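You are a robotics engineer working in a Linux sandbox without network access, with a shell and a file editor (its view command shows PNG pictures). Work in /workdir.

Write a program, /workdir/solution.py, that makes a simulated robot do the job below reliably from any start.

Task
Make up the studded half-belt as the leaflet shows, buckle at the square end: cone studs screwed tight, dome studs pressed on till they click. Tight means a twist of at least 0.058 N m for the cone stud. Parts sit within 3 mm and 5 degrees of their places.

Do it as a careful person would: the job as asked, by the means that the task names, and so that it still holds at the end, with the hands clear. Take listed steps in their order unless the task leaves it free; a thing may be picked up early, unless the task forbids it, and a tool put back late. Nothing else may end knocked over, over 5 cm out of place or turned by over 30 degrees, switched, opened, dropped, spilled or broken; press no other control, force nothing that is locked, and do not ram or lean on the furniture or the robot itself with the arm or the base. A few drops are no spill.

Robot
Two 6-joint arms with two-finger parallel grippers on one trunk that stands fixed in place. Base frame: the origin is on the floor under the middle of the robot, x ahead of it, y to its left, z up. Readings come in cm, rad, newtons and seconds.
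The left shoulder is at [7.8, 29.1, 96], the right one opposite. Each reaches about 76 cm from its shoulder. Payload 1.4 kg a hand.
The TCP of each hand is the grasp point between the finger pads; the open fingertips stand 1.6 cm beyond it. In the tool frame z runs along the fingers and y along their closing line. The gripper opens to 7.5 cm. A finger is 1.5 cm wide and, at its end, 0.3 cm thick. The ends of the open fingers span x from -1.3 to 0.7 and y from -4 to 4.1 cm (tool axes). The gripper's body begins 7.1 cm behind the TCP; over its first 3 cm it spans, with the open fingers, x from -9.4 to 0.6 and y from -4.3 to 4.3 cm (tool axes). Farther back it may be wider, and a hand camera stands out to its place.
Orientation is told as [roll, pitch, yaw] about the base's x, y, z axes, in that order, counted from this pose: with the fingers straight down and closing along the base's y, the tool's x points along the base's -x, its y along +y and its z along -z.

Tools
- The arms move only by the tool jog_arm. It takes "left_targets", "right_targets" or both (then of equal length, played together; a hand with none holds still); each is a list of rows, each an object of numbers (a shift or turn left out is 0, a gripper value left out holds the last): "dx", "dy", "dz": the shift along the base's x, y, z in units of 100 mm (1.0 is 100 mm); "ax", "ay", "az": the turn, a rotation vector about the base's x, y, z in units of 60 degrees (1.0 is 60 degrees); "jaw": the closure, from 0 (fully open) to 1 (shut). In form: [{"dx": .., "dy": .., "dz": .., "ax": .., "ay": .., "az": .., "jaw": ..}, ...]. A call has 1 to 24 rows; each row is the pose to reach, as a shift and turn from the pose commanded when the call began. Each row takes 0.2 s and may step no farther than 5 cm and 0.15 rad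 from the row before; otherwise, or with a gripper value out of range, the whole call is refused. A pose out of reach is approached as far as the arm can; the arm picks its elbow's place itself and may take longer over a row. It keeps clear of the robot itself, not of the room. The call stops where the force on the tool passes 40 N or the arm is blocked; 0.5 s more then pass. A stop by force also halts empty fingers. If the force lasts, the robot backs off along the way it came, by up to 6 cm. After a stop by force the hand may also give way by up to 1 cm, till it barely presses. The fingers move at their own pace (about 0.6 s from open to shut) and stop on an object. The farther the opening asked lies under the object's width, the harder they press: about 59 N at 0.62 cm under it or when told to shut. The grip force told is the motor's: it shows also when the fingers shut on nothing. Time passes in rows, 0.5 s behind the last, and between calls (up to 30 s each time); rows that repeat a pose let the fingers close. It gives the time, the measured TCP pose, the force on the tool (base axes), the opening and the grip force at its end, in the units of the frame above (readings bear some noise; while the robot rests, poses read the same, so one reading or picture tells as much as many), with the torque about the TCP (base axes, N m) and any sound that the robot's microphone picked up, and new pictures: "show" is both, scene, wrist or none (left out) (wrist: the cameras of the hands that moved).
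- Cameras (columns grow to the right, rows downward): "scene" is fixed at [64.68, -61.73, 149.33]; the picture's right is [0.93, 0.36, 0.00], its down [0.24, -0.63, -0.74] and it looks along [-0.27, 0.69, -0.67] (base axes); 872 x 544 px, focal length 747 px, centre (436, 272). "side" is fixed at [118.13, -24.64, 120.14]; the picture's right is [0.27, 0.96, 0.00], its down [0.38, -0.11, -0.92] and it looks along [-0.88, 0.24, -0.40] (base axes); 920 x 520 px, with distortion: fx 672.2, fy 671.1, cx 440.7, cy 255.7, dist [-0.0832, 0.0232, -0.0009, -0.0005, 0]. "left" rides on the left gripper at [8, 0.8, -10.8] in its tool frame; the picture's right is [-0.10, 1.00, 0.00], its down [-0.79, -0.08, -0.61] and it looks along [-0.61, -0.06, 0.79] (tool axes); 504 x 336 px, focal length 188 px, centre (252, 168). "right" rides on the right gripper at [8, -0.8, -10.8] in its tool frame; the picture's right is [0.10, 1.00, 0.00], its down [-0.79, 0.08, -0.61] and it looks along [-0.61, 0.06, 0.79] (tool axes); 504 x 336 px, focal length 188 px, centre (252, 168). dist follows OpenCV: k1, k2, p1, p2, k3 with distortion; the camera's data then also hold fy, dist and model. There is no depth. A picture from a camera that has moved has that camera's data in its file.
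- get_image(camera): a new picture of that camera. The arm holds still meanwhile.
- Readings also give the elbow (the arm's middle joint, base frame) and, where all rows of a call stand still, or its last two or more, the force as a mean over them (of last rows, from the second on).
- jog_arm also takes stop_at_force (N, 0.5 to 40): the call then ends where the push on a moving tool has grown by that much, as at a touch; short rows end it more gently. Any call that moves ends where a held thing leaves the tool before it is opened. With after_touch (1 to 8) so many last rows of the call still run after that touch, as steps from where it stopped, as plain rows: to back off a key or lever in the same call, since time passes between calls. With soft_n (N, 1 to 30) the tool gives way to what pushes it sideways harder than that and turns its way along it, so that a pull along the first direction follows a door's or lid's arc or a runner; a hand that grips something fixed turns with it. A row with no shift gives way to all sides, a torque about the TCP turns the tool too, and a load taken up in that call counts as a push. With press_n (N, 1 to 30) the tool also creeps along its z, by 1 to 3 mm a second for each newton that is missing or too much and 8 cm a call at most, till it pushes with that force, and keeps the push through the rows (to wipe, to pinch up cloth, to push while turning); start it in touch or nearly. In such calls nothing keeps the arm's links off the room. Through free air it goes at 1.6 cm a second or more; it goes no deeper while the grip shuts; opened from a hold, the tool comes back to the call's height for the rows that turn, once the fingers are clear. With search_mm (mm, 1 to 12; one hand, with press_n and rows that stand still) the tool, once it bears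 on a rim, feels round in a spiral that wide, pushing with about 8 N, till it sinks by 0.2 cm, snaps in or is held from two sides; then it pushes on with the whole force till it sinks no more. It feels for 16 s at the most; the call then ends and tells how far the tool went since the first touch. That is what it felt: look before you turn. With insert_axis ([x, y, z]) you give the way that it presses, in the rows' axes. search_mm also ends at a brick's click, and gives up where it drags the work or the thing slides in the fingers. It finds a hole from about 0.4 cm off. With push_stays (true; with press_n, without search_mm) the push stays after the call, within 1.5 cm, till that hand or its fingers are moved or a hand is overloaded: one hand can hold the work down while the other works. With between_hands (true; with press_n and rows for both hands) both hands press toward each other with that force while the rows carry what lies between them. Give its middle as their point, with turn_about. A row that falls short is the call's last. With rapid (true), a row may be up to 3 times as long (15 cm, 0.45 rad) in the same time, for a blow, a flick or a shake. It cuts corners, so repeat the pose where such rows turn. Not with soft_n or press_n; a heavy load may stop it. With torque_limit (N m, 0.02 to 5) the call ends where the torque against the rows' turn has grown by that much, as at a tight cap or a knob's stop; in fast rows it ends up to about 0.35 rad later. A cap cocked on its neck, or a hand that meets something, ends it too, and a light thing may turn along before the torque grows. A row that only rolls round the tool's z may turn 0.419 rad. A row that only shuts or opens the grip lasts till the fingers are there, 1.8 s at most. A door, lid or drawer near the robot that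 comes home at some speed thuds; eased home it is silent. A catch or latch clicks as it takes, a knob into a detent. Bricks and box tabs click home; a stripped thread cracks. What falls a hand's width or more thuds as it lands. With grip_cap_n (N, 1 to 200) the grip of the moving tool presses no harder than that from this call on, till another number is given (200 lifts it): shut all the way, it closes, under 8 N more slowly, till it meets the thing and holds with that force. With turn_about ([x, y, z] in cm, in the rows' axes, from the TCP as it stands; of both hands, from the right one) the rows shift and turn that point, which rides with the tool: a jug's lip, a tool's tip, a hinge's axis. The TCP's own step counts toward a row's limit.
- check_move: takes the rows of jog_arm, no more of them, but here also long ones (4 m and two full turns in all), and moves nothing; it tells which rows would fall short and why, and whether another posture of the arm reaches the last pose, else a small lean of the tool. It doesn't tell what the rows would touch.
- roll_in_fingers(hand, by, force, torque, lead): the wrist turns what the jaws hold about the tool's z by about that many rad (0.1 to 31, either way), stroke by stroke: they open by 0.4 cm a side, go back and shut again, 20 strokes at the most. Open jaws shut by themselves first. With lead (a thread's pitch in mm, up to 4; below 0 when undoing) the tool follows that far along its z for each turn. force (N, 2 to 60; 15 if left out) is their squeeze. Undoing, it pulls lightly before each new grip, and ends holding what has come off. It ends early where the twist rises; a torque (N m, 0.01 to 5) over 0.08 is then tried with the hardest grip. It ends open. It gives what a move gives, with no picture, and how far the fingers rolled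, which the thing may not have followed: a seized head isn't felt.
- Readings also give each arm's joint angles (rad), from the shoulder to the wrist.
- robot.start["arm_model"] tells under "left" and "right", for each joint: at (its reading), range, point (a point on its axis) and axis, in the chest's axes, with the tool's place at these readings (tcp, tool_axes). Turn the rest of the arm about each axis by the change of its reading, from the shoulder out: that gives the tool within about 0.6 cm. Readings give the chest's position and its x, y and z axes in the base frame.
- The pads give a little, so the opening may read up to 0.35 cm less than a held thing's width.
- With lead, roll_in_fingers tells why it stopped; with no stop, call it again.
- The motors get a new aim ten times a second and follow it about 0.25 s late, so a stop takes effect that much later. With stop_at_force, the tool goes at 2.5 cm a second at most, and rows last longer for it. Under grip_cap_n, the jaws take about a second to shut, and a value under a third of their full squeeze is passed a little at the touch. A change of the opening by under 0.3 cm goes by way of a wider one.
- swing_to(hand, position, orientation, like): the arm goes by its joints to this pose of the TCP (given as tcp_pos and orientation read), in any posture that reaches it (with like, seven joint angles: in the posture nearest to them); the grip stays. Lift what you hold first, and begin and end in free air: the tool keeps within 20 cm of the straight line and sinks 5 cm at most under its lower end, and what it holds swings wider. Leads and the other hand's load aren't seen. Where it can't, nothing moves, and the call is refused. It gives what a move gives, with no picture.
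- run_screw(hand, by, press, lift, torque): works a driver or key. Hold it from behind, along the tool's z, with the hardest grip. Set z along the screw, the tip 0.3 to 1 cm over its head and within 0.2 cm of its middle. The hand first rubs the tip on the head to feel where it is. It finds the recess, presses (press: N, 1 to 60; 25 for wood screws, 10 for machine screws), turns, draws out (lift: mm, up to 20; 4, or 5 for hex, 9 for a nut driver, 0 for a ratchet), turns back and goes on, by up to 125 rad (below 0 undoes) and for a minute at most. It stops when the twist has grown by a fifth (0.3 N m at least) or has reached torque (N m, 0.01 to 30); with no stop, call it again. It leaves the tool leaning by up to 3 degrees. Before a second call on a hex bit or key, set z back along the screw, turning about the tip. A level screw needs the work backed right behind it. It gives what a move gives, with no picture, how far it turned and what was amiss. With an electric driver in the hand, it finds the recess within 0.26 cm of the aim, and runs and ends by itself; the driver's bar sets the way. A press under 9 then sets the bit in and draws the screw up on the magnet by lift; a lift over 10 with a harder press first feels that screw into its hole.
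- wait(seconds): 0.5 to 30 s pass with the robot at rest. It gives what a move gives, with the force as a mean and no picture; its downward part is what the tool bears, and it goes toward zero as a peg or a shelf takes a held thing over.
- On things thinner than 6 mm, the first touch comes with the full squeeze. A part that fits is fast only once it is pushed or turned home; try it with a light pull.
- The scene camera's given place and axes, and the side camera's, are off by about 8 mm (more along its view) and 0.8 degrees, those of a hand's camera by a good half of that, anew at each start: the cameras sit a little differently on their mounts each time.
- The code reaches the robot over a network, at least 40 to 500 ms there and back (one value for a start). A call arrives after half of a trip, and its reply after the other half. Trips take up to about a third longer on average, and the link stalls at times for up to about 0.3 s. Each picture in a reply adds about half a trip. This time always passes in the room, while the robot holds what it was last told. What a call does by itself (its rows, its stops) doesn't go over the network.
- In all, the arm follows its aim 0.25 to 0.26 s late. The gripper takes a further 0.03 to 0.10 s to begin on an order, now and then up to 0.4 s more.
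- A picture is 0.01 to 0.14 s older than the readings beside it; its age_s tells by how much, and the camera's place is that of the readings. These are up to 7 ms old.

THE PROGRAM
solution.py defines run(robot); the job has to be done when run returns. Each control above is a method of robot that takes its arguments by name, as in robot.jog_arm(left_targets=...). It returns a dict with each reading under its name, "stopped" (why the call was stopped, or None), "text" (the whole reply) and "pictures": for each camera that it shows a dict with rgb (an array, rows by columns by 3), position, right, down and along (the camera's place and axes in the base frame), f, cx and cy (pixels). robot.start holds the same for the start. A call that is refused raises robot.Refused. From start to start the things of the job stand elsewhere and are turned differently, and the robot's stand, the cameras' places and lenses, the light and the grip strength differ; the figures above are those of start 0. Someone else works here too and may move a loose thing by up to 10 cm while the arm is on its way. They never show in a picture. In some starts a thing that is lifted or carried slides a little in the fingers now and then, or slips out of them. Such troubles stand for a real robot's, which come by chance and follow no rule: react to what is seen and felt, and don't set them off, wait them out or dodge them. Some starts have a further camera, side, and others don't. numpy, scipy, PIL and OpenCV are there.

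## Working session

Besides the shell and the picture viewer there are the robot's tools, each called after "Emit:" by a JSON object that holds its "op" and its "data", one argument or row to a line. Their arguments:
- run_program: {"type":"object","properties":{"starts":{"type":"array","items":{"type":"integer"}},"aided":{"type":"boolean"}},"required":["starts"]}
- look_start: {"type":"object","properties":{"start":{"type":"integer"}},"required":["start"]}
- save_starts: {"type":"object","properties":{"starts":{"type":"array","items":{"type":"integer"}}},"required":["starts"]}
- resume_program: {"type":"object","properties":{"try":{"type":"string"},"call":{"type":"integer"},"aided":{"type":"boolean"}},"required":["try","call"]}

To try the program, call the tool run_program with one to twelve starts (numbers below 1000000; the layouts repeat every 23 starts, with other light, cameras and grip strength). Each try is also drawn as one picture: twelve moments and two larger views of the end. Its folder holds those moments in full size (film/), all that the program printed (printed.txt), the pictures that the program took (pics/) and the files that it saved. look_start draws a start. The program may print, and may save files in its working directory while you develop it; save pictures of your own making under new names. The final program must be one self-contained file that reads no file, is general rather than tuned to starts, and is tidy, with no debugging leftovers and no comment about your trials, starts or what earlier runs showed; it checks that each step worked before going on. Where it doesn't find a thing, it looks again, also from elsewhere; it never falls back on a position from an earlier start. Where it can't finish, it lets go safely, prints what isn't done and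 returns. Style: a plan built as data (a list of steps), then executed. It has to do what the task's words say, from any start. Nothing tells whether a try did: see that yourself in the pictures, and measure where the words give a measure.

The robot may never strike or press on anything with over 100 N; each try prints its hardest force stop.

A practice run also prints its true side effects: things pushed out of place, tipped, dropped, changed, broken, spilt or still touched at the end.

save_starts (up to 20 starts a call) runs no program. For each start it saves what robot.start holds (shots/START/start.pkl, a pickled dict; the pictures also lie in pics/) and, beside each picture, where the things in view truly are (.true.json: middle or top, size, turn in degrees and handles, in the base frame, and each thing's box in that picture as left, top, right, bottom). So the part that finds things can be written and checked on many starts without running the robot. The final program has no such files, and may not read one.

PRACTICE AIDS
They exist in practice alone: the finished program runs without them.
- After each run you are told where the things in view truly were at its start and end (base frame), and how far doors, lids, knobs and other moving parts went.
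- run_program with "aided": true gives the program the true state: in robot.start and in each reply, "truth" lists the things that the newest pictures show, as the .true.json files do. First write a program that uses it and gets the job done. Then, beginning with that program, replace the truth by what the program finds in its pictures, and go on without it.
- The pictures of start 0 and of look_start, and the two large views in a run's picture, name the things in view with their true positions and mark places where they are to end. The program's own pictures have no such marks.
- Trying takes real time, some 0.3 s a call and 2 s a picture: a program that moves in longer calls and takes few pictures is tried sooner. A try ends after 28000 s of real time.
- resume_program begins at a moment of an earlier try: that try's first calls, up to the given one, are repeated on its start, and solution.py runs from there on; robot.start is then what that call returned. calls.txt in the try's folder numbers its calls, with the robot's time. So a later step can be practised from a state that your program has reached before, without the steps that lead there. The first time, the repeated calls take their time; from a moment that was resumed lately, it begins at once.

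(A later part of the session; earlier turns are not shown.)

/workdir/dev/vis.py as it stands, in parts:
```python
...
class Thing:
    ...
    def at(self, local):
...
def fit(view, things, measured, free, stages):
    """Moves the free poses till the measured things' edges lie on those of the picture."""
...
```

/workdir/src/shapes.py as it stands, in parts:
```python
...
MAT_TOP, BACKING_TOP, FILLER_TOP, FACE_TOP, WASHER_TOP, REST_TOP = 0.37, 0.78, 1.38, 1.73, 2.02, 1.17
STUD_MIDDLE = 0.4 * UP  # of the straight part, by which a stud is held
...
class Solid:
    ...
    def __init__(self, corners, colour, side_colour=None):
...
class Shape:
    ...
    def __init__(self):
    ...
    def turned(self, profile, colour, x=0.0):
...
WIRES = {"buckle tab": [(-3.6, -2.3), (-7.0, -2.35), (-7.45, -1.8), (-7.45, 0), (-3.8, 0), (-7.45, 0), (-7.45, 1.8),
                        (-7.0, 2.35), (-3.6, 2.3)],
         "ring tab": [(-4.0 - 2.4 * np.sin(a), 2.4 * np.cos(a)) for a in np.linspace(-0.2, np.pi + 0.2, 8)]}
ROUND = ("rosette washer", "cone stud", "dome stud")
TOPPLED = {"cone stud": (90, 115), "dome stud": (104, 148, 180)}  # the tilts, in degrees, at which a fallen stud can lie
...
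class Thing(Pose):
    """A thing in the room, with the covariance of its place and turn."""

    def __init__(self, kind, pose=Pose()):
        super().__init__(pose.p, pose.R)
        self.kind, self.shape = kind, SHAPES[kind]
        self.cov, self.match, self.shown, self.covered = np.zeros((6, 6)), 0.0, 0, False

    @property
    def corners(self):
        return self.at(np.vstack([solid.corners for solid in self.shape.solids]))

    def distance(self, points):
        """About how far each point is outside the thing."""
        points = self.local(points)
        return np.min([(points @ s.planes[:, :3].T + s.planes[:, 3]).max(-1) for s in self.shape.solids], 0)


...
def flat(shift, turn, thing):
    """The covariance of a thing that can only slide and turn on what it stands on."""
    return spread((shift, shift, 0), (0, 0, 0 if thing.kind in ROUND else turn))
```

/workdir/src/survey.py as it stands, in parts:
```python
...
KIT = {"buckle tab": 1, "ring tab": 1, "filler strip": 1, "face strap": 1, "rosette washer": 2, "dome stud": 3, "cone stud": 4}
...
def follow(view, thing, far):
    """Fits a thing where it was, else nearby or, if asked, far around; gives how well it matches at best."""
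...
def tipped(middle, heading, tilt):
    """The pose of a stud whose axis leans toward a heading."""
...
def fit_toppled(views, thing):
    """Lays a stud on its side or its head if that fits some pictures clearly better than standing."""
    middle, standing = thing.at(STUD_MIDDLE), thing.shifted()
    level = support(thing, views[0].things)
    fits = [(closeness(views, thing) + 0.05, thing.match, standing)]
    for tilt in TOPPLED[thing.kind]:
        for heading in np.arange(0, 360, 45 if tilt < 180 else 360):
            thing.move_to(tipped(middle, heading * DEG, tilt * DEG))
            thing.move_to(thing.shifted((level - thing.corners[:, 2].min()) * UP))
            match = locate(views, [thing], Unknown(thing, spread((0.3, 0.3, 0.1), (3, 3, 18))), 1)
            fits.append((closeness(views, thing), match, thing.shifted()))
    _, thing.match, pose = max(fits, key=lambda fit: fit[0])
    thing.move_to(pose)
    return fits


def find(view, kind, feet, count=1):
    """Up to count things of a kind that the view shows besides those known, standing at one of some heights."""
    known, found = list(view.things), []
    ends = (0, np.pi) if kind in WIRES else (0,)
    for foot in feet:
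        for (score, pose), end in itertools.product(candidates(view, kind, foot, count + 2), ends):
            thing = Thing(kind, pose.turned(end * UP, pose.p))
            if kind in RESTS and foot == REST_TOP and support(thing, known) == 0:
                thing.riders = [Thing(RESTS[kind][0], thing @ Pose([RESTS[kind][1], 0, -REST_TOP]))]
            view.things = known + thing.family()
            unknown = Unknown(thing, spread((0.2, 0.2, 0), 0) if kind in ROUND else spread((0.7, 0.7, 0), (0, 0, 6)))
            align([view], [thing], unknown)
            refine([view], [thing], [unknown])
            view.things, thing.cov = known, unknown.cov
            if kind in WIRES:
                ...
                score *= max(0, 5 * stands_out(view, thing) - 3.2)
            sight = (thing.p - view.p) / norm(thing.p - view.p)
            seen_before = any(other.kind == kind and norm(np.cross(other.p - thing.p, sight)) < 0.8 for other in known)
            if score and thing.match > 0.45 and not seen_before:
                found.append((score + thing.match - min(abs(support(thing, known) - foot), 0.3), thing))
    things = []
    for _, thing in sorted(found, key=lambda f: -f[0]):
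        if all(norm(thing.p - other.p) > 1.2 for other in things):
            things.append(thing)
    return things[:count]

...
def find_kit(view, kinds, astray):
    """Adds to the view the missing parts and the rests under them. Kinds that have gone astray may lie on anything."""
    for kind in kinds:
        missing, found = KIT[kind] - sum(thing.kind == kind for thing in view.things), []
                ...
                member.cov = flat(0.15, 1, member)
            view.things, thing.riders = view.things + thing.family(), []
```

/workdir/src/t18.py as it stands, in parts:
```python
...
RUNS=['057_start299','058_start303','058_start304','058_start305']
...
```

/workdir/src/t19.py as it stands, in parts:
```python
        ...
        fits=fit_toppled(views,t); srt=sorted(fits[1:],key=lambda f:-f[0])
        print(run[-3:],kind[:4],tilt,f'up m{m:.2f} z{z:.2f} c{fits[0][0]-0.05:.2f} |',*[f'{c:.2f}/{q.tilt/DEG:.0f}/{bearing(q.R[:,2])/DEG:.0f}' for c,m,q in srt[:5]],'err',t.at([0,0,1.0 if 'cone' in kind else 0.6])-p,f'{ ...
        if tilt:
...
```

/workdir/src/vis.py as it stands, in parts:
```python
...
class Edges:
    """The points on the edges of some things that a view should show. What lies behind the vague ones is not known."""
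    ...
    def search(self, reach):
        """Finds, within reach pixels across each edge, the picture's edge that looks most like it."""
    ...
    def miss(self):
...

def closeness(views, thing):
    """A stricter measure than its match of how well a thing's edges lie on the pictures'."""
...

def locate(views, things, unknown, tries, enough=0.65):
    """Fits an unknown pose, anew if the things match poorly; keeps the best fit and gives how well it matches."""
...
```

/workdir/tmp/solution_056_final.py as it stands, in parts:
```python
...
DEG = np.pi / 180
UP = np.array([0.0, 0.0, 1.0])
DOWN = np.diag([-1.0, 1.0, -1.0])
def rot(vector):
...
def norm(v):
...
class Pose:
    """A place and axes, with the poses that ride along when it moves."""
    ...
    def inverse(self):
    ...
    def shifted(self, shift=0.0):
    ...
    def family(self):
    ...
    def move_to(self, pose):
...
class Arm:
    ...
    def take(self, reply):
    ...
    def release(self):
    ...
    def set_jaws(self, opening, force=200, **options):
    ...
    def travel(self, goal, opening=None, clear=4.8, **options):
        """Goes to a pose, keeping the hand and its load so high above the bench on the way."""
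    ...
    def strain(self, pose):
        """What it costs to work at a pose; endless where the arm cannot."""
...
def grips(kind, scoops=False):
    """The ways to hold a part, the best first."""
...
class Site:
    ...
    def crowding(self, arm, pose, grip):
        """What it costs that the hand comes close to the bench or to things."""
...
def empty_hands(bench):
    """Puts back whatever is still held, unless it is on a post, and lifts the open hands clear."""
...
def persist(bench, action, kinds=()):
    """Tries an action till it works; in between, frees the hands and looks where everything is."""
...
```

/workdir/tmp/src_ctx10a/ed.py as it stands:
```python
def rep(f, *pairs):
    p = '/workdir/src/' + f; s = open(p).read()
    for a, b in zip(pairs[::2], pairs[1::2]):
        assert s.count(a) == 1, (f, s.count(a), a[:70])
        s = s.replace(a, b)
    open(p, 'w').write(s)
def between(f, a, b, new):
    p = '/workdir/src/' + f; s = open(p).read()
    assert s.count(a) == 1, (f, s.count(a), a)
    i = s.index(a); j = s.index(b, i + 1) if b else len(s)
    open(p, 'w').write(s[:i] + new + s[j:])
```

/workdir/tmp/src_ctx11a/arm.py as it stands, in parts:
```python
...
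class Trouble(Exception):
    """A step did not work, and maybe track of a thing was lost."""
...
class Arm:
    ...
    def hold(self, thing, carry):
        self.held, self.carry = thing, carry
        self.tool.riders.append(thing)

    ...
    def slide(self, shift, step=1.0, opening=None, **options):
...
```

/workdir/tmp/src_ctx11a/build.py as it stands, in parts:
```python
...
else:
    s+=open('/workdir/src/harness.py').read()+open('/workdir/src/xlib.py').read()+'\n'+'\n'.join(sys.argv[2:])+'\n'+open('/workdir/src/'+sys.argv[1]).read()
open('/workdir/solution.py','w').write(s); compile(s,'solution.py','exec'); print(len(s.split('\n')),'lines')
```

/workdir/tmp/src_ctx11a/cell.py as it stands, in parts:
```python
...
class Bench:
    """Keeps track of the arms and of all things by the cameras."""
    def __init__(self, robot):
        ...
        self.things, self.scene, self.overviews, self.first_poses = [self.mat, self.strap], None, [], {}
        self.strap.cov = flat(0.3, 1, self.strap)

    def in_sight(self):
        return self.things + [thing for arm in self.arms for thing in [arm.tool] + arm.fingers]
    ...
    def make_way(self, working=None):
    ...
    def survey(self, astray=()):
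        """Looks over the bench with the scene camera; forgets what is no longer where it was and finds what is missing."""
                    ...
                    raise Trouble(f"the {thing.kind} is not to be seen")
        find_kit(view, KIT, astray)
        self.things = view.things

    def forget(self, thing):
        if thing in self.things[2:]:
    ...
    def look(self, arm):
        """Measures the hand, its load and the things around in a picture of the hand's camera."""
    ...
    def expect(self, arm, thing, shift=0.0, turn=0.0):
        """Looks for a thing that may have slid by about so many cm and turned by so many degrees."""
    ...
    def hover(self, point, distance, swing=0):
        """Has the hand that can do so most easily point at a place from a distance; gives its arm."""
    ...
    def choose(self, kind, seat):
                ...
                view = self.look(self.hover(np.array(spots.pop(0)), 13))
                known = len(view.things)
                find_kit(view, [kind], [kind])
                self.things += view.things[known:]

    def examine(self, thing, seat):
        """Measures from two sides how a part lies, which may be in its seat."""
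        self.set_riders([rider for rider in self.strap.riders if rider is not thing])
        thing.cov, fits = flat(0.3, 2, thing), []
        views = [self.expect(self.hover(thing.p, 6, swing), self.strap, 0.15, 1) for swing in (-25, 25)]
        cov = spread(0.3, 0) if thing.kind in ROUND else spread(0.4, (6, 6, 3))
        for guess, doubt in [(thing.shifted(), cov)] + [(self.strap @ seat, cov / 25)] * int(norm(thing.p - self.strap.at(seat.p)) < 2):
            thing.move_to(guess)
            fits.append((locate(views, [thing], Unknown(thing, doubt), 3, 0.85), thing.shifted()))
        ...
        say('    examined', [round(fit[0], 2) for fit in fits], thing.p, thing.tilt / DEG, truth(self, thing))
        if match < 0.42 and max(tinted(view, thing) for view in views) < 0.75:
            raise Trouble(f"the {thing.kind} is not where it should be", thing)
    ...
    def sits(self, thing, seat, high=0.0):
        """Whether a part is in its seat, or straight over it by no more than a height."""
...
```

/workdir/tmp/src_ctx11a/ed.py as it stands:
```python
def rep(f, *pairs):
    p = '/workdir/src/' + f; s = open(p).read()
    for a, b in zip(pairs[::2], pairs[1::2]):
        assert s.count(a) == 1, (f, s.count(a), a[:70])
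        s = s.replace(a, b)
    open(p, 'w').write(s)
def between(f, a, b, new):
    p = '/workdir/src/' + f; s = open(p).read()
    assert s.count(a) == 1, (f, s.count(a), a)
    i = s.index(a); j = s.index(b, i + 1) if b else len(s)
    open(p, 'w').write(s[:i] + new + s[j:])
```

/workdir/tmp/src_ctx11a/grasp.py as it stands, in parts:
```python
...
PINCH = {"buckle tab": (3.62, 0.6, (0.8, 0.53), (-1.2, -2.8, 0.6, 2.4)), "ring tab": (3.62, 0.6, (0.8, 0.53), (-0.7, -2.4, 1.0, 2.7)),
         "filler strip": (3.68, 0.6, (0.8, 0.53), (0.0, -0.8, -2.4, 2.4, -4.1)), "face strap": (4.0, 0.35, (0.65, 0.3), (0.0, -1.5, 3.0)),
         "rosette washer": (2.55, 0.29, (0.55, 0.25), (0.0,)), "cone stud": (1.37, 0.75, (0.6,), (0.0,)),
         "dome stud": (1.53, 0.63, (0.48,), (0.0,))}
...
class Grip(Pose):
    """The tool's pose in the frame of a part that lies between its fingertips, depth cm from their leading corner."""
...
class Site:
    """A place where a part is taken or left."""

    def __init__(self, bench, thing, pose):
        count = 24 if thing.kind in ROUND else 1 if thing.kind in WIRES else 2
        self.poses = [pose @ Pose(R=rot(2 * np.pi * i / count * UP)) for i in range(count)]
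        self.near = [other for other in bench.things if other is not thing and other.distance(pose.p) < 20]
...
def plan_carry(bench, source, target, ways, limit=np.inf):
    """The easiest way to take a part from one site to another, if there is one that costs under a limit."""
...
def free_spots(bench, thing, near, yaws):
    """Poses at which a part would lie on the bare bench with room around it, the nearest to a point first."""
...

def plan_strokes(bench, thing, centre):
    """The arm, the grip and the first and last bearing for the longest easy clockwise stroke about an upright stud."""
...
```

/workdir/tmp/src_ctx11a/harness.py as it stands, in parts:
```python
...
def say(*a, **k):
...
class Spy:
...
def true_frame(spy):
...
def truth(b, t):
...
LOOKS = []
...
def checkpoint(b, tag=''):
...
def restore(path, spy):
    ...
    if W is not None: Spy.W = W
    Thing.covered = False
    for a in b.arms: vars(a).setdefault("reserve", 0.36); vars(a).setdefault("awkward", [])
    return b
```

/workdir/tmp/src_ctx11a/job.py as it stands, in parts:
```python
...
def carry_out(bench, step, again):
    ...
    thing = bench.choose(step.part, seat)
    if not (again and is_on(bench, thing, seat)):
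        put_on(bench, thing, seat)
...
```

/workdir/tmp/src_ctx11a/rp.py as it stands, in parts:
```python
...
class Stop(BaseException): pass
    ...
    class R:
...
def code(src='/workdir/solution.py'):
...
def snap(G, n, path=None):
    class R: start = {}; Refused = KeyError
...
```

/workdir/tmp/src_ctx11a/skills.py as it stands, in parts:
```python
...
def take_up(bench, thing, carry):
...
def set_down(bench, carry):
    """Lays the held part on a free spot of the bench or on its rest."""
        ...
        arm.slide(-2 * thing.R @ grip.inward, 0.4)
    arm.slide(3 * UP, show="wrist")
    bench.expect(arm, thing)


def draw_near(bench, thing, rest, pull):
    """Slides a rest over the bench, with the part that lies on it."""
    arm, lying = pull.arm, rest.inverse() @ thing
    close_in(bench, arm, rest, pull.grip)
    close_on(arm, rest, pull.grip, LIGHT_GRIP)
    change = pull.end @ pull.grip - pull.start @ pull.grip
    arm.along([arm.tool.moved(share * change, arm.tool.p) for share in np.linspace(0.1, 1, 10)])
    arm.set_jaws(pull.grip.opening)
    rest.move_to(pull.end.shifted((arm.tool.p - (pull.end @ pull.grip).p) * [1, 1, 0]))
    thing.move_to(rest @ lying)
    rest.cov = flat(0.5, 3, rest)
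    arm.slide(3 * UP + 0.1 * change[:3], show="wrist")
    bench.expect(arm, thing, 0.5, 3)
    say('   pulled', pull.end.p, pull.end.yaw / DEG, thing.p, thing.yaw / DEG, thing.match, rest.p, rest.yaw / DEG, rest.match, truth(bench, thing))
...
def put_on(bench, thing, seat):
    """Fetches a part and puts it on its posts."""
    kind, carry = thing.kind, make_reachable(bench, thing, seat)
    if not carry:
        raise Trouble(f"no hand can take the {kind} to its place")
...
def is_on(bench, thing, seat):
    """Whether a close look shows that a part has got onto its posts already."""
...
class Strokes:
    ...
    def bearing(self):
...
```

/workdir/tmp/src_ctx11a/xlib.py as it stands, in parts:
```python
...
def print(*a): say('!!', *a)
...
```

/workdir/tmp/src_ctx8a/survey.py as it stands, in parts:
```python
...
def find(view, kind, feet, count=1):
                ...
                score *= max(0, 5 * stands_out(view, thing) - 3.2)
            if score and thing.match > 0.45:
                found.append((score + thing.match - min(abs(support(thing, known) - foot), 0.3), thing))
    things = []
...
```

View /workdir/tmp/m.png

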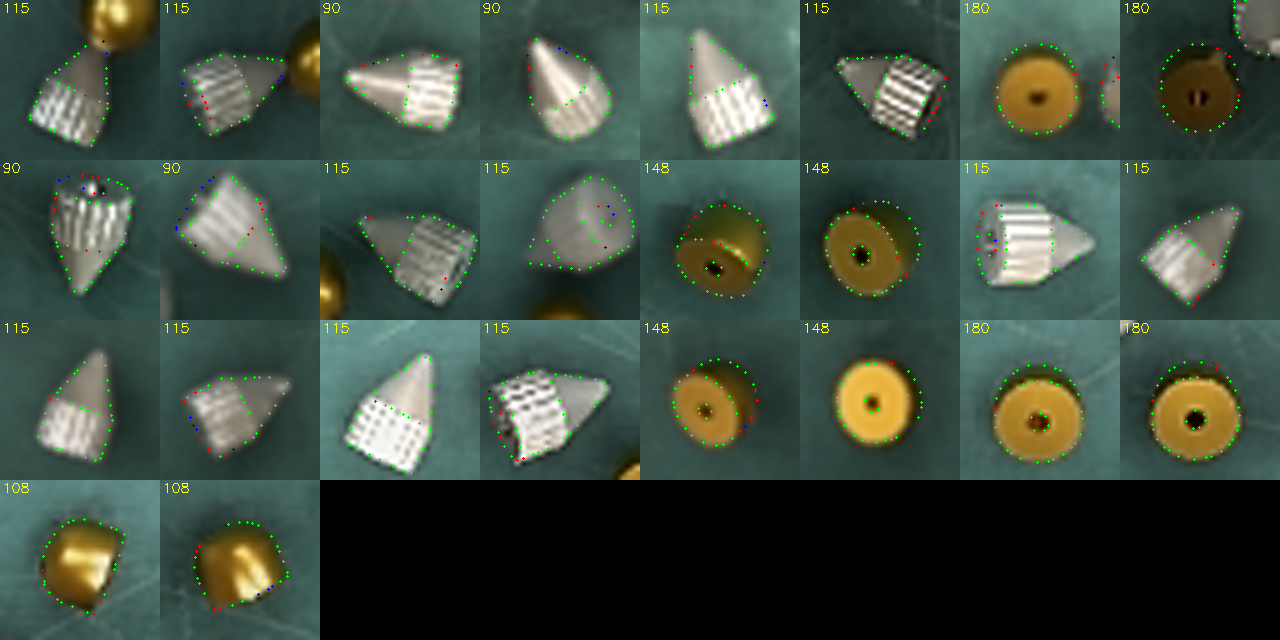

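```bash
cd /workdir/src; export OPENBLAS_NUM_THREADS=1; python - <<'E'
from ed import *
between('vis.py', 'def closeness(views', 'def locate(views', '''def evidence(views, thing):
    """How much some pictures speak for a thing's pose: edge points that they show closely count for it, others against."""
    sets = [Edges(view, [thing], 1.0).search(1.5) for view in views]
    return sum((e.weight * np.exp(-2 * e.miss() ** 2) - 0.4).sum() for e in sets)


''')
rep('survey.py', 'closeness(views, thing) + 0.05', 'evidence(views, thing) + 5', 'fits.append((closeness(', 'fits.append((evidence(')
rep('t19.py', "c{fits[0][0]-0.05:.2f}", "c{fits[0][0]-5:.0f}", "{c:.2f}/", "{c:.0f}/", "<5.5", "<9", "srt[:5]", "srt[:3]")
E
grep -n "def locate" -B8 vis.py | head -20; python build.py xw.py; python t19.py; cat > t20.py <<'E'
from t18 import *
G=code(); globals().update({k:G[k] for k in 'Thing Pose find_kit DEG bearing norm UP'.split()})
for run in RUNS:
    n=int(re.search(r'\nscene (\d+)',open(f'/workdir/runs/{run}/out.txt').read())[1])
    b,_=snap(G,n,f'/workdir/runs/{run}/ck/{n}.pkl'); W=G['Spy'].W; v=b.scene; v.things=list(b.things); K=['dome stud','cone stud']
    find_kit(v,K,K)
    for x in b.tr:
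        if 'stud' in x['name']:
            p=W.at(x['centre']); t=min([t for t in v.things if t.kind==x['name']],key=lambda t:norm(t.p-p))
            print(run[-3:],x['name'],x['tilt'],t.p-p*[1,1,0],round(t.match,2))
E
python t20.py
```

```text
258-
259-
260-def evidence(views, thing):
261-    """How much some pictures speak for a thing's pose: edge points that they show closely count for it, others against."""
262-    sets = [Edges(view, [thing], 1.0).search(1.5) for view in views]
263-    return sum((e.weight * np.exp(-2 * e.miss() ** 2) - 0.4).sum() for e in sets)
264-
265-
266:def locate(views, things, unknown, tries, enough=0.65):
2021 lines
299 cone 115 up m0.54 z0.02 c1 | 53/115/129 52/115/130 50/115/131 err [ 0.01 -0.05  0.05] 2s
299 cone 0 up m0.75 z-0.08 c19 | -6/115/179 -7/89/-41 -8/117/136 err [-0.01 -0.   -0.08] 2s
299 dome 0 up m0.87 z-0.01 c40 | 27/104/85 15/147/-178 14/148/-54 err [ 0.05  0.03 -0.01] 2s
299 dome 0 up m0.84 z0.07 c30 | 21/105/84 16/104/-139 16/105/-89 err [-0.    0.04  0.07] 2s
303 cone 90 up m0.55 z0.20 c-9 | 45/90/-50 44/90/-49 44/90/-47 err [ 0.09  0.02 -0.04] 2s
303 dome 0 up m0.96 z-0.03 c48 | 17/105/176 8/105/-4 4/148/137 err [ 0.07 -0.06 -0.03] 2s
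303 cone 115 up m0.68 z0.19 c0 | 55/115/-84 53/114/-86 53/114/-85 err [0.07 0.02 0.07] 2s
303 cone 0 up m0.82 z0.03 c26 | -11/89/173 -14/88/138 -18/90/-10 err [ 0.07 -0.04  0.03] 3s
303 dome 0 up m0.94 z0.05 c44 | 29/102/88 24/104/139 17/105/48 err [ 0.06 -0.04  0.05] 2s
303 dome 180 up m0.93 z0.36 c47 | 61/179/54 30/105/80 27/104/6 err [ 0.07 -0.03 -0.04] 2s
303 cone 0 up m0.80 z0.09 c32 | -3/90/126 -12/89/92 -14/90/-96 err [ 0.07 -0.08  0.09] 3s
303 dome 0 up m1.00 z-0.06 c49 | 22/148/-37 19/104/-44 17/105/126 err [ 0.05 -0.02 -0.06] 2s
304 cone 90 up m0.61 z-0.08 c-2 | 50/88/108 49/88/108 10/114/103 err [-0.07 -0.08 -0.02] 3s
304 cone 0 up m0.77 z-0.04 c26 | -7/115/-89 -9/115/79 -9/90/51 err [-0.06 -0.06 -0.04] 2s
304 dome 0 up m1.00 z-0.02 c47 | 23/104/137 23/105/-179 14/104/86 err [-0.12 -0.02 -0.02] 2s
304 cone 115 up m0.71 z-0.13 c1 | 63/115/18 56/115/15 19/90/1 err [-0.13 -0.03  0.06] 3s
304 dome 0 up m0.76 z-0.28 c18 | 2/148/-86 -1/104/-3 -2/149/-46 err [-0.1   0.12 -0.28] 2s
304 dome 148 up m0.81 z0.05 c21 | 62/148/-128 59/150/-122 44/148/-142 err [-0.04  0.06 -0.08] 2s
305 cone 115 up m0.58 z-0.03 c-1 | 61/113/153 60/113/154 44/118/149 err [ 0.04 -0.05  0.03] 3s
305 cone 0 up m0.91 z-0.07 c27 | 12/115/-141 -1/90/-148 -3/115/-165 err [-0.02  0.02 -0.07] 3s
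305 cone 115 up m0.55 z0.06 c-4 | 51/114/139 51/114/138 50/115/137 err [0.01 0.02 0.07] 3s
305 cone 115 up m0.68 z0.03 c6 | 72/114/-158 71/114/-158 39/91/-153 err [0.08 0.04 0.1 ] 2s
305 dome 148 up m0.79 z0.03 c17 | 63/149/75 59/148/71 23/106/2 err [-0.01  0.02 -0.09] 2s
305 dome 180 up m0.93 z0.43 c46 | 71/180/28 32/104/45 27/148/93 err [0.08 0.04 0.01] 2s
305 dome 108 up m0.55 z0.10 c-4 | 33/106/-48 14/148/-136 10/148/94 err [ 0.08  0.   -0.02] 2s
305 cone 0 up m0.92 z-0.07 c24 | 7/115/-14 3/116/-52 1/90/-10 err [ 0.03  0.   -0.07] 3s
299 cone stud 115 [-0.4  -4.28  0.  ] 0.7
299 cone stud 0 [0.17 0.11 0.  ] 0.7
299 cone stud 0 [0.13 0.01 0.  ] 0.56
299 cone stud 0 [0.17 0.23 0.  ] 0.72
299 dome stud 0 [ 9.54 -1.32  0.  ] 1.0
299 dome stud 0 [0.07 0.09 0.  ] 1.0
299 dome stud 0 [0.07 0.1  0.  ] 1.0
303 cone stud 0 [ 0.17 -0.15  0.  ] 0.75
303 cone stud 0 [-0.05 -0.07  0.  ] 0.0
303 cone stud 90 [-0.27  0.41  0.  ] 0.64
303 cone stud 115 [0.07 0.34 0.  ] 0.6
303 dome stud 0 [ 0.05 -0.03  0.  ] 0.95
303 dome stud 180 [-0.16  0.11  0.  ] 0.95
303 dome stud 0 [ 0.   -0.05  0.  ] 1.0
304 cone stud 90 [11.73 -2.08  2.5 ] 0.89
304 cone stud 115 [19.53  0.92  2.5 ] 0.89
304 cone stud 0 [ 9.23 -2.28  2.5 ] 0.89
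304 cone stud 0 [-0.08 -0.03  0.  ] 0.89
304 dome stud 0 [-0.07  0.01  0.  ] 1.0
304 dome stud 0 [-6.27  7.41  0.  ] 1.0
304 dome stud 148 [0.25 0.22 0.  ] 0.74
305 cone stud 115 [ 0.47 -0.31  0.  ] 0.92
305 cone stud 115 [ 0.45 -0.27  0.  ] 0.83
305 cone stud 0 [-0.32  5.79  2.5 ] 0.88
305 cone stud 115 [-9.58  7.81  2.5 ] 0.84
305 dome stud 148 [-0.39  0.02  0.  ] 1.0
305 dome stud 180 [-0.22  0.16  0.  ] 1.0
305 dome stud 108 [2.68 1.08 0.  ] 1.0
```

```bash
cd /workdir/src; export OPENBLAS_NUM_THREADS=1; python - <<'E'
from ed import *
rep('survey.py', '''            sight = (thing.p - view.p) / norm(thing.p - view.p)
            seen_before = any(other.kind == kind and norm(np.cross(other.p - thing.p, sight)) < 0.8 for other in known)
            if score and thing.match > 0.45 and not seen_before:
''', '''            if score and thing.match > 0.45:
''', '''        if all(norm(thing.p - other.p) > 1.2 for other in things):
''', '''        sight = (thing.p - view.p) / norm(thing.p - view.p)
        if all(norm(np.cross(other.p - thing.p, sight)) > 0.8 for other in known + things if other.kind == kind):
''', '''    return fits
''', '')
rep('shapes.py', "(0, 0, 0 if thing.kind in ROUND else turn))", "(0, 0, 0 if thing.kind in ROUND and not thing.toppled else turn))",
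'''    def distance(self, points):''', '''    @property
    def toppled(self):
        return self.kind in TOPPLED and self.tilt > 45 * DEG

    def distance(self, points):''')
rep('cell.py', '''        views = [self.expect(self.hover(thing.p, 6, swing), self.strap, 0.15, 1) for swing in (-25, 25)]
''', '''        views = [self.expect(self.hover(thing.p, 6, swing), self.strap, 0.15, 1) for swing in (-25, 25)]
        if thing.kind in TOPPLED:
            thing.move_to(tipped(thing.at(STUD_MIDDLE), 0, 0))
''', '''        match, pose = max(fits, key=lambda fit: fit[0])
        thing.move_to(pose)
''', '''        thing.match, pose = max(fits, key=lambda fit: fit[0])
        thing.move_to(pose)
        if thing.kind in TOPPLED and not self.sits(thing, seat, 1.0):
            fit_toppled(views, thing)
''', "        if match < 0.42 and max(tinted", "        if thing.match < 0.42 and max(tinted",
"        thing.cov, fits = flat(0.3, 2, thing), []", "        thing.cov, fits = thing.cov + flat(0.3, 2, thing), []")
rep('grasp.py', '''    def __init__(self, bench, thing, pose):
        count = 24 if thing.kind in ROUND else 1 if thing.kind in WIRES else 2
        self.poses = [pose''', '''    def __init__(self, bench, thing, pose, choices=()):
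        count = 24 if thing.kind in ROUND else 1 if thing.kind in WIRES else 2
        self.poses = choices or [pose''', '''def plan_strokes(''', '''def plan_tipping(bench, thing):
    """A way to take a fallen stud to a free spot, turned toward upright as far as the hand can."""
    middle, heading, best = thing.at(STUD_MIDDLE), bearing(thing.R[:, 2]), None
    source, ways = Site(bench, thing, thing, [tipped(middle, heading, thing.tilt)]), []
    for pitch, yaw in itertools.product(range(-38, 55, 4), (0, 180)):
        ways.append(Grip(0.2 * UP, PINCH[thing.kind][0], 0.65, pitch, 0, yaw))
        ways[-1].move_to(tipped((0, 0, 0), 0, thing.tilt).inverse() @ ways[-1])
    spots, limit = list(itertools.islice(free_spots(bench, thing, middle, [0]), 0, 30, 6)), 70
    for turn, spot in itertools.product(range(88, 39, -8), spots):
        ends = [tipped(spot.p + UP, end * DEG, thing.tilt - turn * DEG) for end in range(0, 360, 15)]
        if carry := plan_carry(bench, source, Site(bench, thing, spot, ends), ways, limit - (88 - turn)):
            limit, best = carry.cost + 88 - turn, carry._replace(end=Pose(carry.end.p * [1, 1, 0], carry.end.R))
    return best


def plan_strokes(''')
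rep('skills.py', '''    arm.slide(3 * UP, show="wrist")
    bench.expect(arm, thing)


''', '''    arm.slide(3 * UP, show="wrist")
    bench.look(arm)


def stand_up(bench, thing, seat):
    """Sets a fallen stud on its foot, which may take several turns of the hand."""
    for _ in range(4):
        if thing.toppled and (carry := plan_tipping(bench, thing)):
            say('   tipping', thing.tilt / DEG, carry.end.tilt / DEG)
            take_up(bench, thing, carry)
            set_down(bench, carry)
            bench.examine(thing, seat)
    if thing.toppled:
        raise Trouble(f"the {thing.kind} could not be stood up")


''', '''    """Fetches a part and puts it on its posts."""
''', '''    """Fetches a part and puts it on its posts."""
    stand_up(bench, thing, seat)
''')
rep('job.py', "    if not (again and is_on(bench, thing, seat)):", "    if not ((again or thing.strayed) and is_on(bench, thing, seat)):")
rep('shapes.py', '''self.shown, self.covered = np.zeros((6, 6)), 0.0, 0, False
''', '''self.shown = np.zeros((6, 6)), 0.0, 0
        self.covered = self.strayed = False
''')
rep('survey.py', "            view.things, thing.riders = view.things + thing.family(), []", "            view.things, thing.riders, thing.strayed = view.things + thing.family(), [], kind in astray")
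rep('arm.py', '''        self.held, self.carry = thing, carry
''', '''        self.held, self.carry, thing.strayed = thing, carry, True
''')
rep('harness.py', "    Thing.covered = False", "    Thing.covered = Thing.strayed = False")
E
python build.py xw.py; cat > t20.py <<'E'
from t18 import *
G=code(); globals().update({k:G[k] for k in 'Thing Pose find_kit DEG bearing norm UP'.split()})
def others(b,W,x): return [Thing(y['name'],Pose(W.at(y['centre'])*[1,1,0])) for y in b.tr if 'stud' in y['name'] and y is not x]
for run in RUNS:
    n=int(re.search(r'\nscene (\d+)',open(f'/workdir/runs/{run}/out.txt').read())[1])
    b,_=snap(G,n,f'/workdir/runs/{run}/ck/{n}.pkl'); W=G['Spy'].W; v=b.scene
    for x in b.tr:
        if 'stud' in x['name']:
            v.things=[t for t in b.things if 'stud' not in t.kind]+others(b,W,x); K=[x['name']]; n=len(v.things); find_kit(v,K,K)
            p=W.at(x['centre']); print(run[-3:],x['name'],x['tilt'],[(t.p-p*[1,1,0],round(t.match,2)) for t in v.things[n:]])
E
python t20.py
```

```text
2056 lines
299 cone stud 115 [(array([ 0.36, -0.29,  0.  ]), np.float64(0.68))]
299 cone stud 0 [(array([0.17, 0.11, 0.  ]), np.float64(0.7))]
299 cone stud 0 [(array([0.13, 0.01, 0.  ]), np.float64(0.56))]
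299 cone stud 0 [(array([0.17, 0.23, 0.  ]), np.float64(0.72))]
299 dome stud 0 [(array([0.07, 0.06, 0.  ]), np.float64(0.79))]
299 dome stud 0 [(array([0.07, 0.09, 0.  ]), np.float64(1.0))]
299 dome stud 0 [(array([0.07, 0.1 , 0.  ]), np.float64(1.0))]
303 cone stud 0 [(array([ 0.17, -0.15,  0.  ]), np.float64(0.75))]
303 cone stud 0 [(array([0.02, 0.02, 0.  ]), np.float64(0.82))]
303 cone stud 90 [(array([-0.27,  0.41,  0.  ]), np.float64(0.64))]
303 cone stud 115 [(array([0.07, 0.34, 0.  ]), np.float64(0.6))]
303 dome stud 0 [(array([ 0.05, -0.03,  0.  ]), np.float64(0.95))]
303 dome stud 180 [(array([-0.16,  0.11,  0.  ]), np.float64(0.95))]
303 dome stud 0 [(array([ 0.  , -0.05,  0.  ]), np.float64(1.0))]
304 cone stud 90 [(array([ 0.  , -0.33,  0.  ]), np.float64(0.59))]
304 cone stud 115 [(array([-0.79, -0.21,  0.  ]), np.float64(0.73))]
304 cone stud 0 [(array([-0.06, -0.06,  0.  ]), np.float64(0.77))]
304 cone stud 0 [(array([-0.08, -0.03,  0.  ]), np.float64(0.89))]
304 dome stud 0 [(array([-0.07,  0.01,  0.  ]), np.float64(1.0))]
304 dome stud 0 [(array([-0.08, -0.02,  0.  ]), np.float64(1.0))]
304 dome stud 148 [(array([0.25, 0.22, 0.  ]), np.float64(0.74))]
305 cone stud 115 [(array([ 0.47, -0.31,  0.  ]), np.float64(0.92))]
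305 cone stud 115 [(array([ 0.45, -0.27,  0.  ]), np.float64(0.83))]
305 cone stud 0 [(array([-17.66,   4.91,   1.73]), np.float64(0.69))]
305 cone stud 115 [(array([0.52, 0.24, 0.  ]), np.float64(0.69))]
305 dome stud 148 [(array([-0.39,  0.02,  0.  ]), np.float64(1.0))]
305 dome stud 180 [(array([-0.22,  0.16,  0.  ]), np.float64(1.0))]
305 dome stud 108 [(array([-0.29,  0.23,  0.  ]), np.float64(0.73))]
```

```bash
cd /workdir/src; export OPENBLAS_NUM_THREADS=1; python - <<'E'
from ed import *
rep('cell.py', '''        self.strap.cov = flat(0.3, 1, self.strap)

''', '''        self.strap.cov, self.mirages = flat(0.3, 1, self.strap), []  # places where a close look showed nothing

''', '''        self.things = view.things

''', '''        self.things += [thing for thing in view.things[known:] if all(norm(thing.p - place) > 0.3 for place in self.mirages)]

''', '''        find_kit(view, KIT, astray)
''', '''        view.things, known = list(self.things), len(self.things)
        find_kit(view, KIT, astray)
''', "        thing.cov, fits = thing.cov + flat(0.3, 2, thing), []", "        thing.cov, place, fits = thing.cov + flat(0.3, 2, thing), thing.p, []",
'''< 0.75:
            raise''', '''< 0.75:
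            self.mirages.append(place)
            raise''')
rep('harness.py', "    for a in b.arms: vars", "    vars(b).setdefault('mirages', [])\n    for a in b.arms: vars")
E
grep -n "def survey" -A26 cell.py; grep -n "def survey" -A24 ../tmp/src_ctx11a/cell.py | tail -14
```

```text
41:    def survey(self, astray=()):
42-        """Looks over the bench with the scene camera; forgets what is no longer where it was and finds what is missing."""
43-        self.make_way()
44-        picture = self.picture("scene")
45-        pose = self.scene or find_mat(picture)
46-        if pose is None:
47-            raise Trouble("the mat is not to be seen")
48-        if self.scene is None:
49-            base = pose @ camera_pose(picture).inverse()
50-            for arm in self.arms:
51-                arm.base = Pose(base.inverse().p, rot(-base.yaw * UP)).inverse()
52-                arm.take(arm.reply)
53-        self.scene = view = View(picture, pose, self.things)
54-        for thing in [thing for thing in self.things if thing not in self.strap.riders]:
55-            if follow(view, thing, thing in (self.mat, self.strap)) < 0.45:
56-                self.forget(thing)
57-                if thing in self.things:
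58-                    raise Trouble(f"the {thing.kind} is not to be seen")
59-        view.things, known = list(self.things), len(self.things)
60-        find_kit(view, KIT, astray)
61-        self.things += [thing for thing in view.things[known:] if all(norm(thing.p - place) > 0.3 for place in self.mirages)]
62-
63-    def forget(self, thing):
64-        if thing in self.things[2:]:
65-            self.things.remove(thing)
66-            self.set_riders([rider for rider in self.strap.riders if rider is not thing])
67-
52-                arm.take(arm.reply)
53-        self.scene = view = View(picture, pose, self.things)
54-        for thing in [thing for thing in self.things if thing not in self.strap.riders]:
55-            if follow(view, thing, thing in (self.mat, self.strap)) < 0.45:
56-                self.forget(thing)
57-                if thing in self.things:
58-                    raise Trouble(f"the {thing.kind} is not to be seen")
59-        find_kit(view, KIT, astray)
60-        self.things = view.things
61-
62-    def forget(self, thing):
63-        if thing in self.things[2:]:
64-            self.things.remove(thing)
65-            self.set_riders([rider for rider in self.strap.riders if rider is not thing])
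```

```bash
cd /workdir/src; export OPENBLAS_NUM_THREADS=1; python - <<'E'
from ed import *
rep('cell.py', '''            if follow(view, thing, thing in (self.mat, self.strap)) < 0.45:
                self.forget(thing)
                if thing in self.things:
                    raise Trouble(f"the {thing.kind} is not to be seen")
        view.things, known = list(self.things), len(self.things)
        find_kit(view, KIT, astray)
        self.things += [thing for thing in view.things[known:] if all(norm(thing.p - place) > 0.3 for place in self.mirages)]
''', '''            needed = thing in (self.mat, self.strap)
            if follow(view, thing, needed) < 0.45 and needed:
                raise Trouble(f"the {thing.kind} is not to be seen")
        self.things += [thing for thing in find_kit(view, KIT, astray)
                        if all(norm(thing.p - place) > 0.3 for place in self.mirages)]
''', "scene camera; forgets what is no longer where it was and finds what is missing", "scene camera; follows what has slid and finds what is missing",
'''                known = len(view.things)
                find_kit(view, [kind], [kind])
                self.things += view.things[known:]
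''', '''                self.things += find_kit(view, [kind], [kind])
''')
rep('survey.py', '''    """Adds to the view the missing parts and the rests under them. Kinds that have gone astray may lie on anything."""
''', '''    """The parts that the view shows besides those known, and their rests. Kinds that have gone astray may lie on anything."""
    known = len(view.things)
''', '''[], kind in astray
''', '''[], kind in astray
    return view.things[known:]
''')
E
cat > x11.py <<'E'
def run(robot):
    spy = Spy(robot); W = true_frame(spy); b = Bench(spy); seat = Pose([0, 0, FACE_TOP])
    def fix(kind, again):
        checkpoint(b)
        if not again: b.survey([kind])
        new = [t for t in b.things if t.kind == kind and t.strayed]
        if not new: raise Trouble('not found')
        t = new[0]; is_on(b, t, seat); stand_up(b, t, seat); t.strayed = False
        say('RESULT', t.kind, truth(b, t))
    try:
        persist(b, functools.partial(prepare, b))
        for t in [t for t in b.things if t.kind in ('cone stud', 'dome stud')][:6]:
            try:
                site = Site(b, t, t); ways = sorted(grips(t.kind), key=lambda g: g.R[0, 2]); c = plan_carry(b, site, site, ways[:3]) or plan_carry(b, site, site, ways[:6])
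                if not c: continue
                arm = c.arm; p = t.p.copy(); take_up(b, t, c)
                rng = np.random.default_rng(spy.n + int(abs(p[0]) * 100))
                for k in range(30):
                    goal = Pose(p + (1 + 0.1 * k) * UP, rot((arm.heading(p) + rng.uniform(-1.7, 1.7)) * UP)) @ ways[-1]
                    goal = goal.turned(10 * DEG * goal.R[:, 1] * -1, goal.p)
                    if arm.strain(goal) < 4 and site.crowding(arm, goal, c.grip) < 3: break
                arm.travel(goal); arm.set_jaws(4.0)
                arm.release(); b.forget(t)
                arm.take(spy.wait(seconds=4)); arm.slide(3 * UP, show='wrist')
                say('DROPPED', t.kind, truth(b, t))
                persist(b, functools.partial(fix, t.kind), [t.kind])
            except Trouble as e: say('!!', e); empty_hands(b)
        b.make_way()
    except Exception: say(traceback.format_exc())
    pickle.dump((spy.log, LOOKS), open('log.pkl', 'wb'))
E
python build.py x11.py; cat > t21.py <<'E'
from t18 import *
import time
G=code(); globals().update({k:G[k] for k in 'Thing Pose plan_tipping tipped DEG bearing norm UP Rotation DOWN'.split()}); rng=np.random.default_rng(0)
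def pr(R): y,r,p=Rotation.from_matrix(R@DOWN).as_euler('ZXY')/DEG; return f'p{-p:.0f}/r{r:.0f}'
for run in RUNS[1:]:
    n=int(re.search(r'\nlast (\d+)',open(f'/workdir/runs/{run}/out.txt').read())[1])
    b,_=snap(G,n,f'/workdir/runs/{run}/ck/{n}.pkl')
    for kind,tilt in (('cone stud',90),('cone stud',115),('dome stud',106),('dome stud',148),('dome stud',180)):
        t=Thing(kind,tipped([rng.uniform(-12,12),rng.uniform(-20,-11),0],rng.uniform(0,6.3),tilt*DEG)); t.move_to(t.shifted(-t.corners[:,2].min()*UP)); b.things.append(t)
        t0=time.time(); c=plan_tipping(b,t); b.things.remove(t)
        print(kind,tilt,t.p,round(bearing(t.R[:,2])/DEG),c and (round(c.cost),c.arm.name,round(c.end.tilt/DEG),pr((c.start@c.grip).R),pr((c.end@c.grip).R)),f'{time.time()-t0:.0f}s')
E
python t21.py
```

```text
2085 lines
cone stud 90 [  2.9  -17.67   0.68] 15 (1, 'right', 26, 'p-14/r0', 'p50/r0') 48s
cone stud 115 [-11.92 -12.5    0.97] -31 (4, 'right', 27, 'p46/r0', 'p-42/r-0') 10s
dome stud 106 [  2.93 -13.33   0.92] -164 (4, 'left', 18, 'p46/r0', 'p-42/r0') 13s
dome stud 148 [ 10.23 -12.66   1.17] 1 (2, 'right', 84, 'p-14/r0', 'p50/r0') 47s
dome stud 180 [  8.58 -19.7    1.21] -97 (4, 'right', 92, 'p46/r0', 'p-42/r-0') 3s
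cone stud 90 [ -7.4  -12.12   0.67] -165 (6, 'left', 2, 'p46/r0', 'p-42/r0') 7s
cone stud 115 [ -5.16 -16.26   0.97] 10 (4, 'right', 27, 'p46/r0', 'p-42/r0') 7s
dome stud 106 [ -8.79 -13.65   0.92] -126 (4, 'left', 18, 'p46/r0', 'p-42/r0') 11s
dome stud 148 [  2.56 -16.55   1.17] 0 (4, 'right', 60, 'p46/r0', 'p-42/r0') 10s
dome stud 180 [ 11.54 -13.83   1.21] -125 (4, 'right', 92, 'p46/r0', 'p-42/r0') 9s
cone stud 90 [  4.26 -16.8    0.67] 49 (1, 'right', 34, 'p-6/r0', 'p50/r0') 31s
cone stud 115 [  5.45 -15.61   0.97] 112 (7, 'left', 27, 'p46/r0', 'p-42/r0') 7s
dome stud 106 [ -0.69 -11.85   0.92] -23 (5, 'right', 18, 'p46/r0', 'p-42/r0') 11s
dome stud 148 [ -3.32 -15.05   1.17] 116 (8, 'left', 60, 'p46/r0', 'p-42/r0') 13s
dome stud 180 [  2.26 -16.96   1.21] 141 (4, 'left', 92, 'p46/r0', 'p-42/r0') 12s
```

```bash
cd /workdir/src; export OPENBLAS_NUM_THREADS=1; python - <<'E'
from ed import *
between('grasp.py', '    spots, limit = list(itertools.islice(free_spots(bench, thing, middle', 'def plan_strokes(', '''    spots, limit = itertools.islice(free_spots(bench, thing, middle, [0]), 0, 28, 7), 70
    for short, spot in itertools.product(range(0, 45, 8), spots):
        tilt = thing.tilt - (84 - short) * DEG
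        swing = 80 if tilt > 36 * DEG else 0  # a stud that will fall over again should then point another way
        ends = [tipped(spot.p + UP, heading + angle * DEG, tilt) for angle in range(swing, 360 - swing, 15)]
        if carry := plan_carry(bench, source, Site(bench, thing, spot, ends), ways, limit - short):
            limit, best = carry.cost + short, carry._replace(end=Pose(carry.end.p * [1, 1, 0], carry.end.R))
    return best


''')
E
python build.py x11.py
```

```text
2087 lines
```

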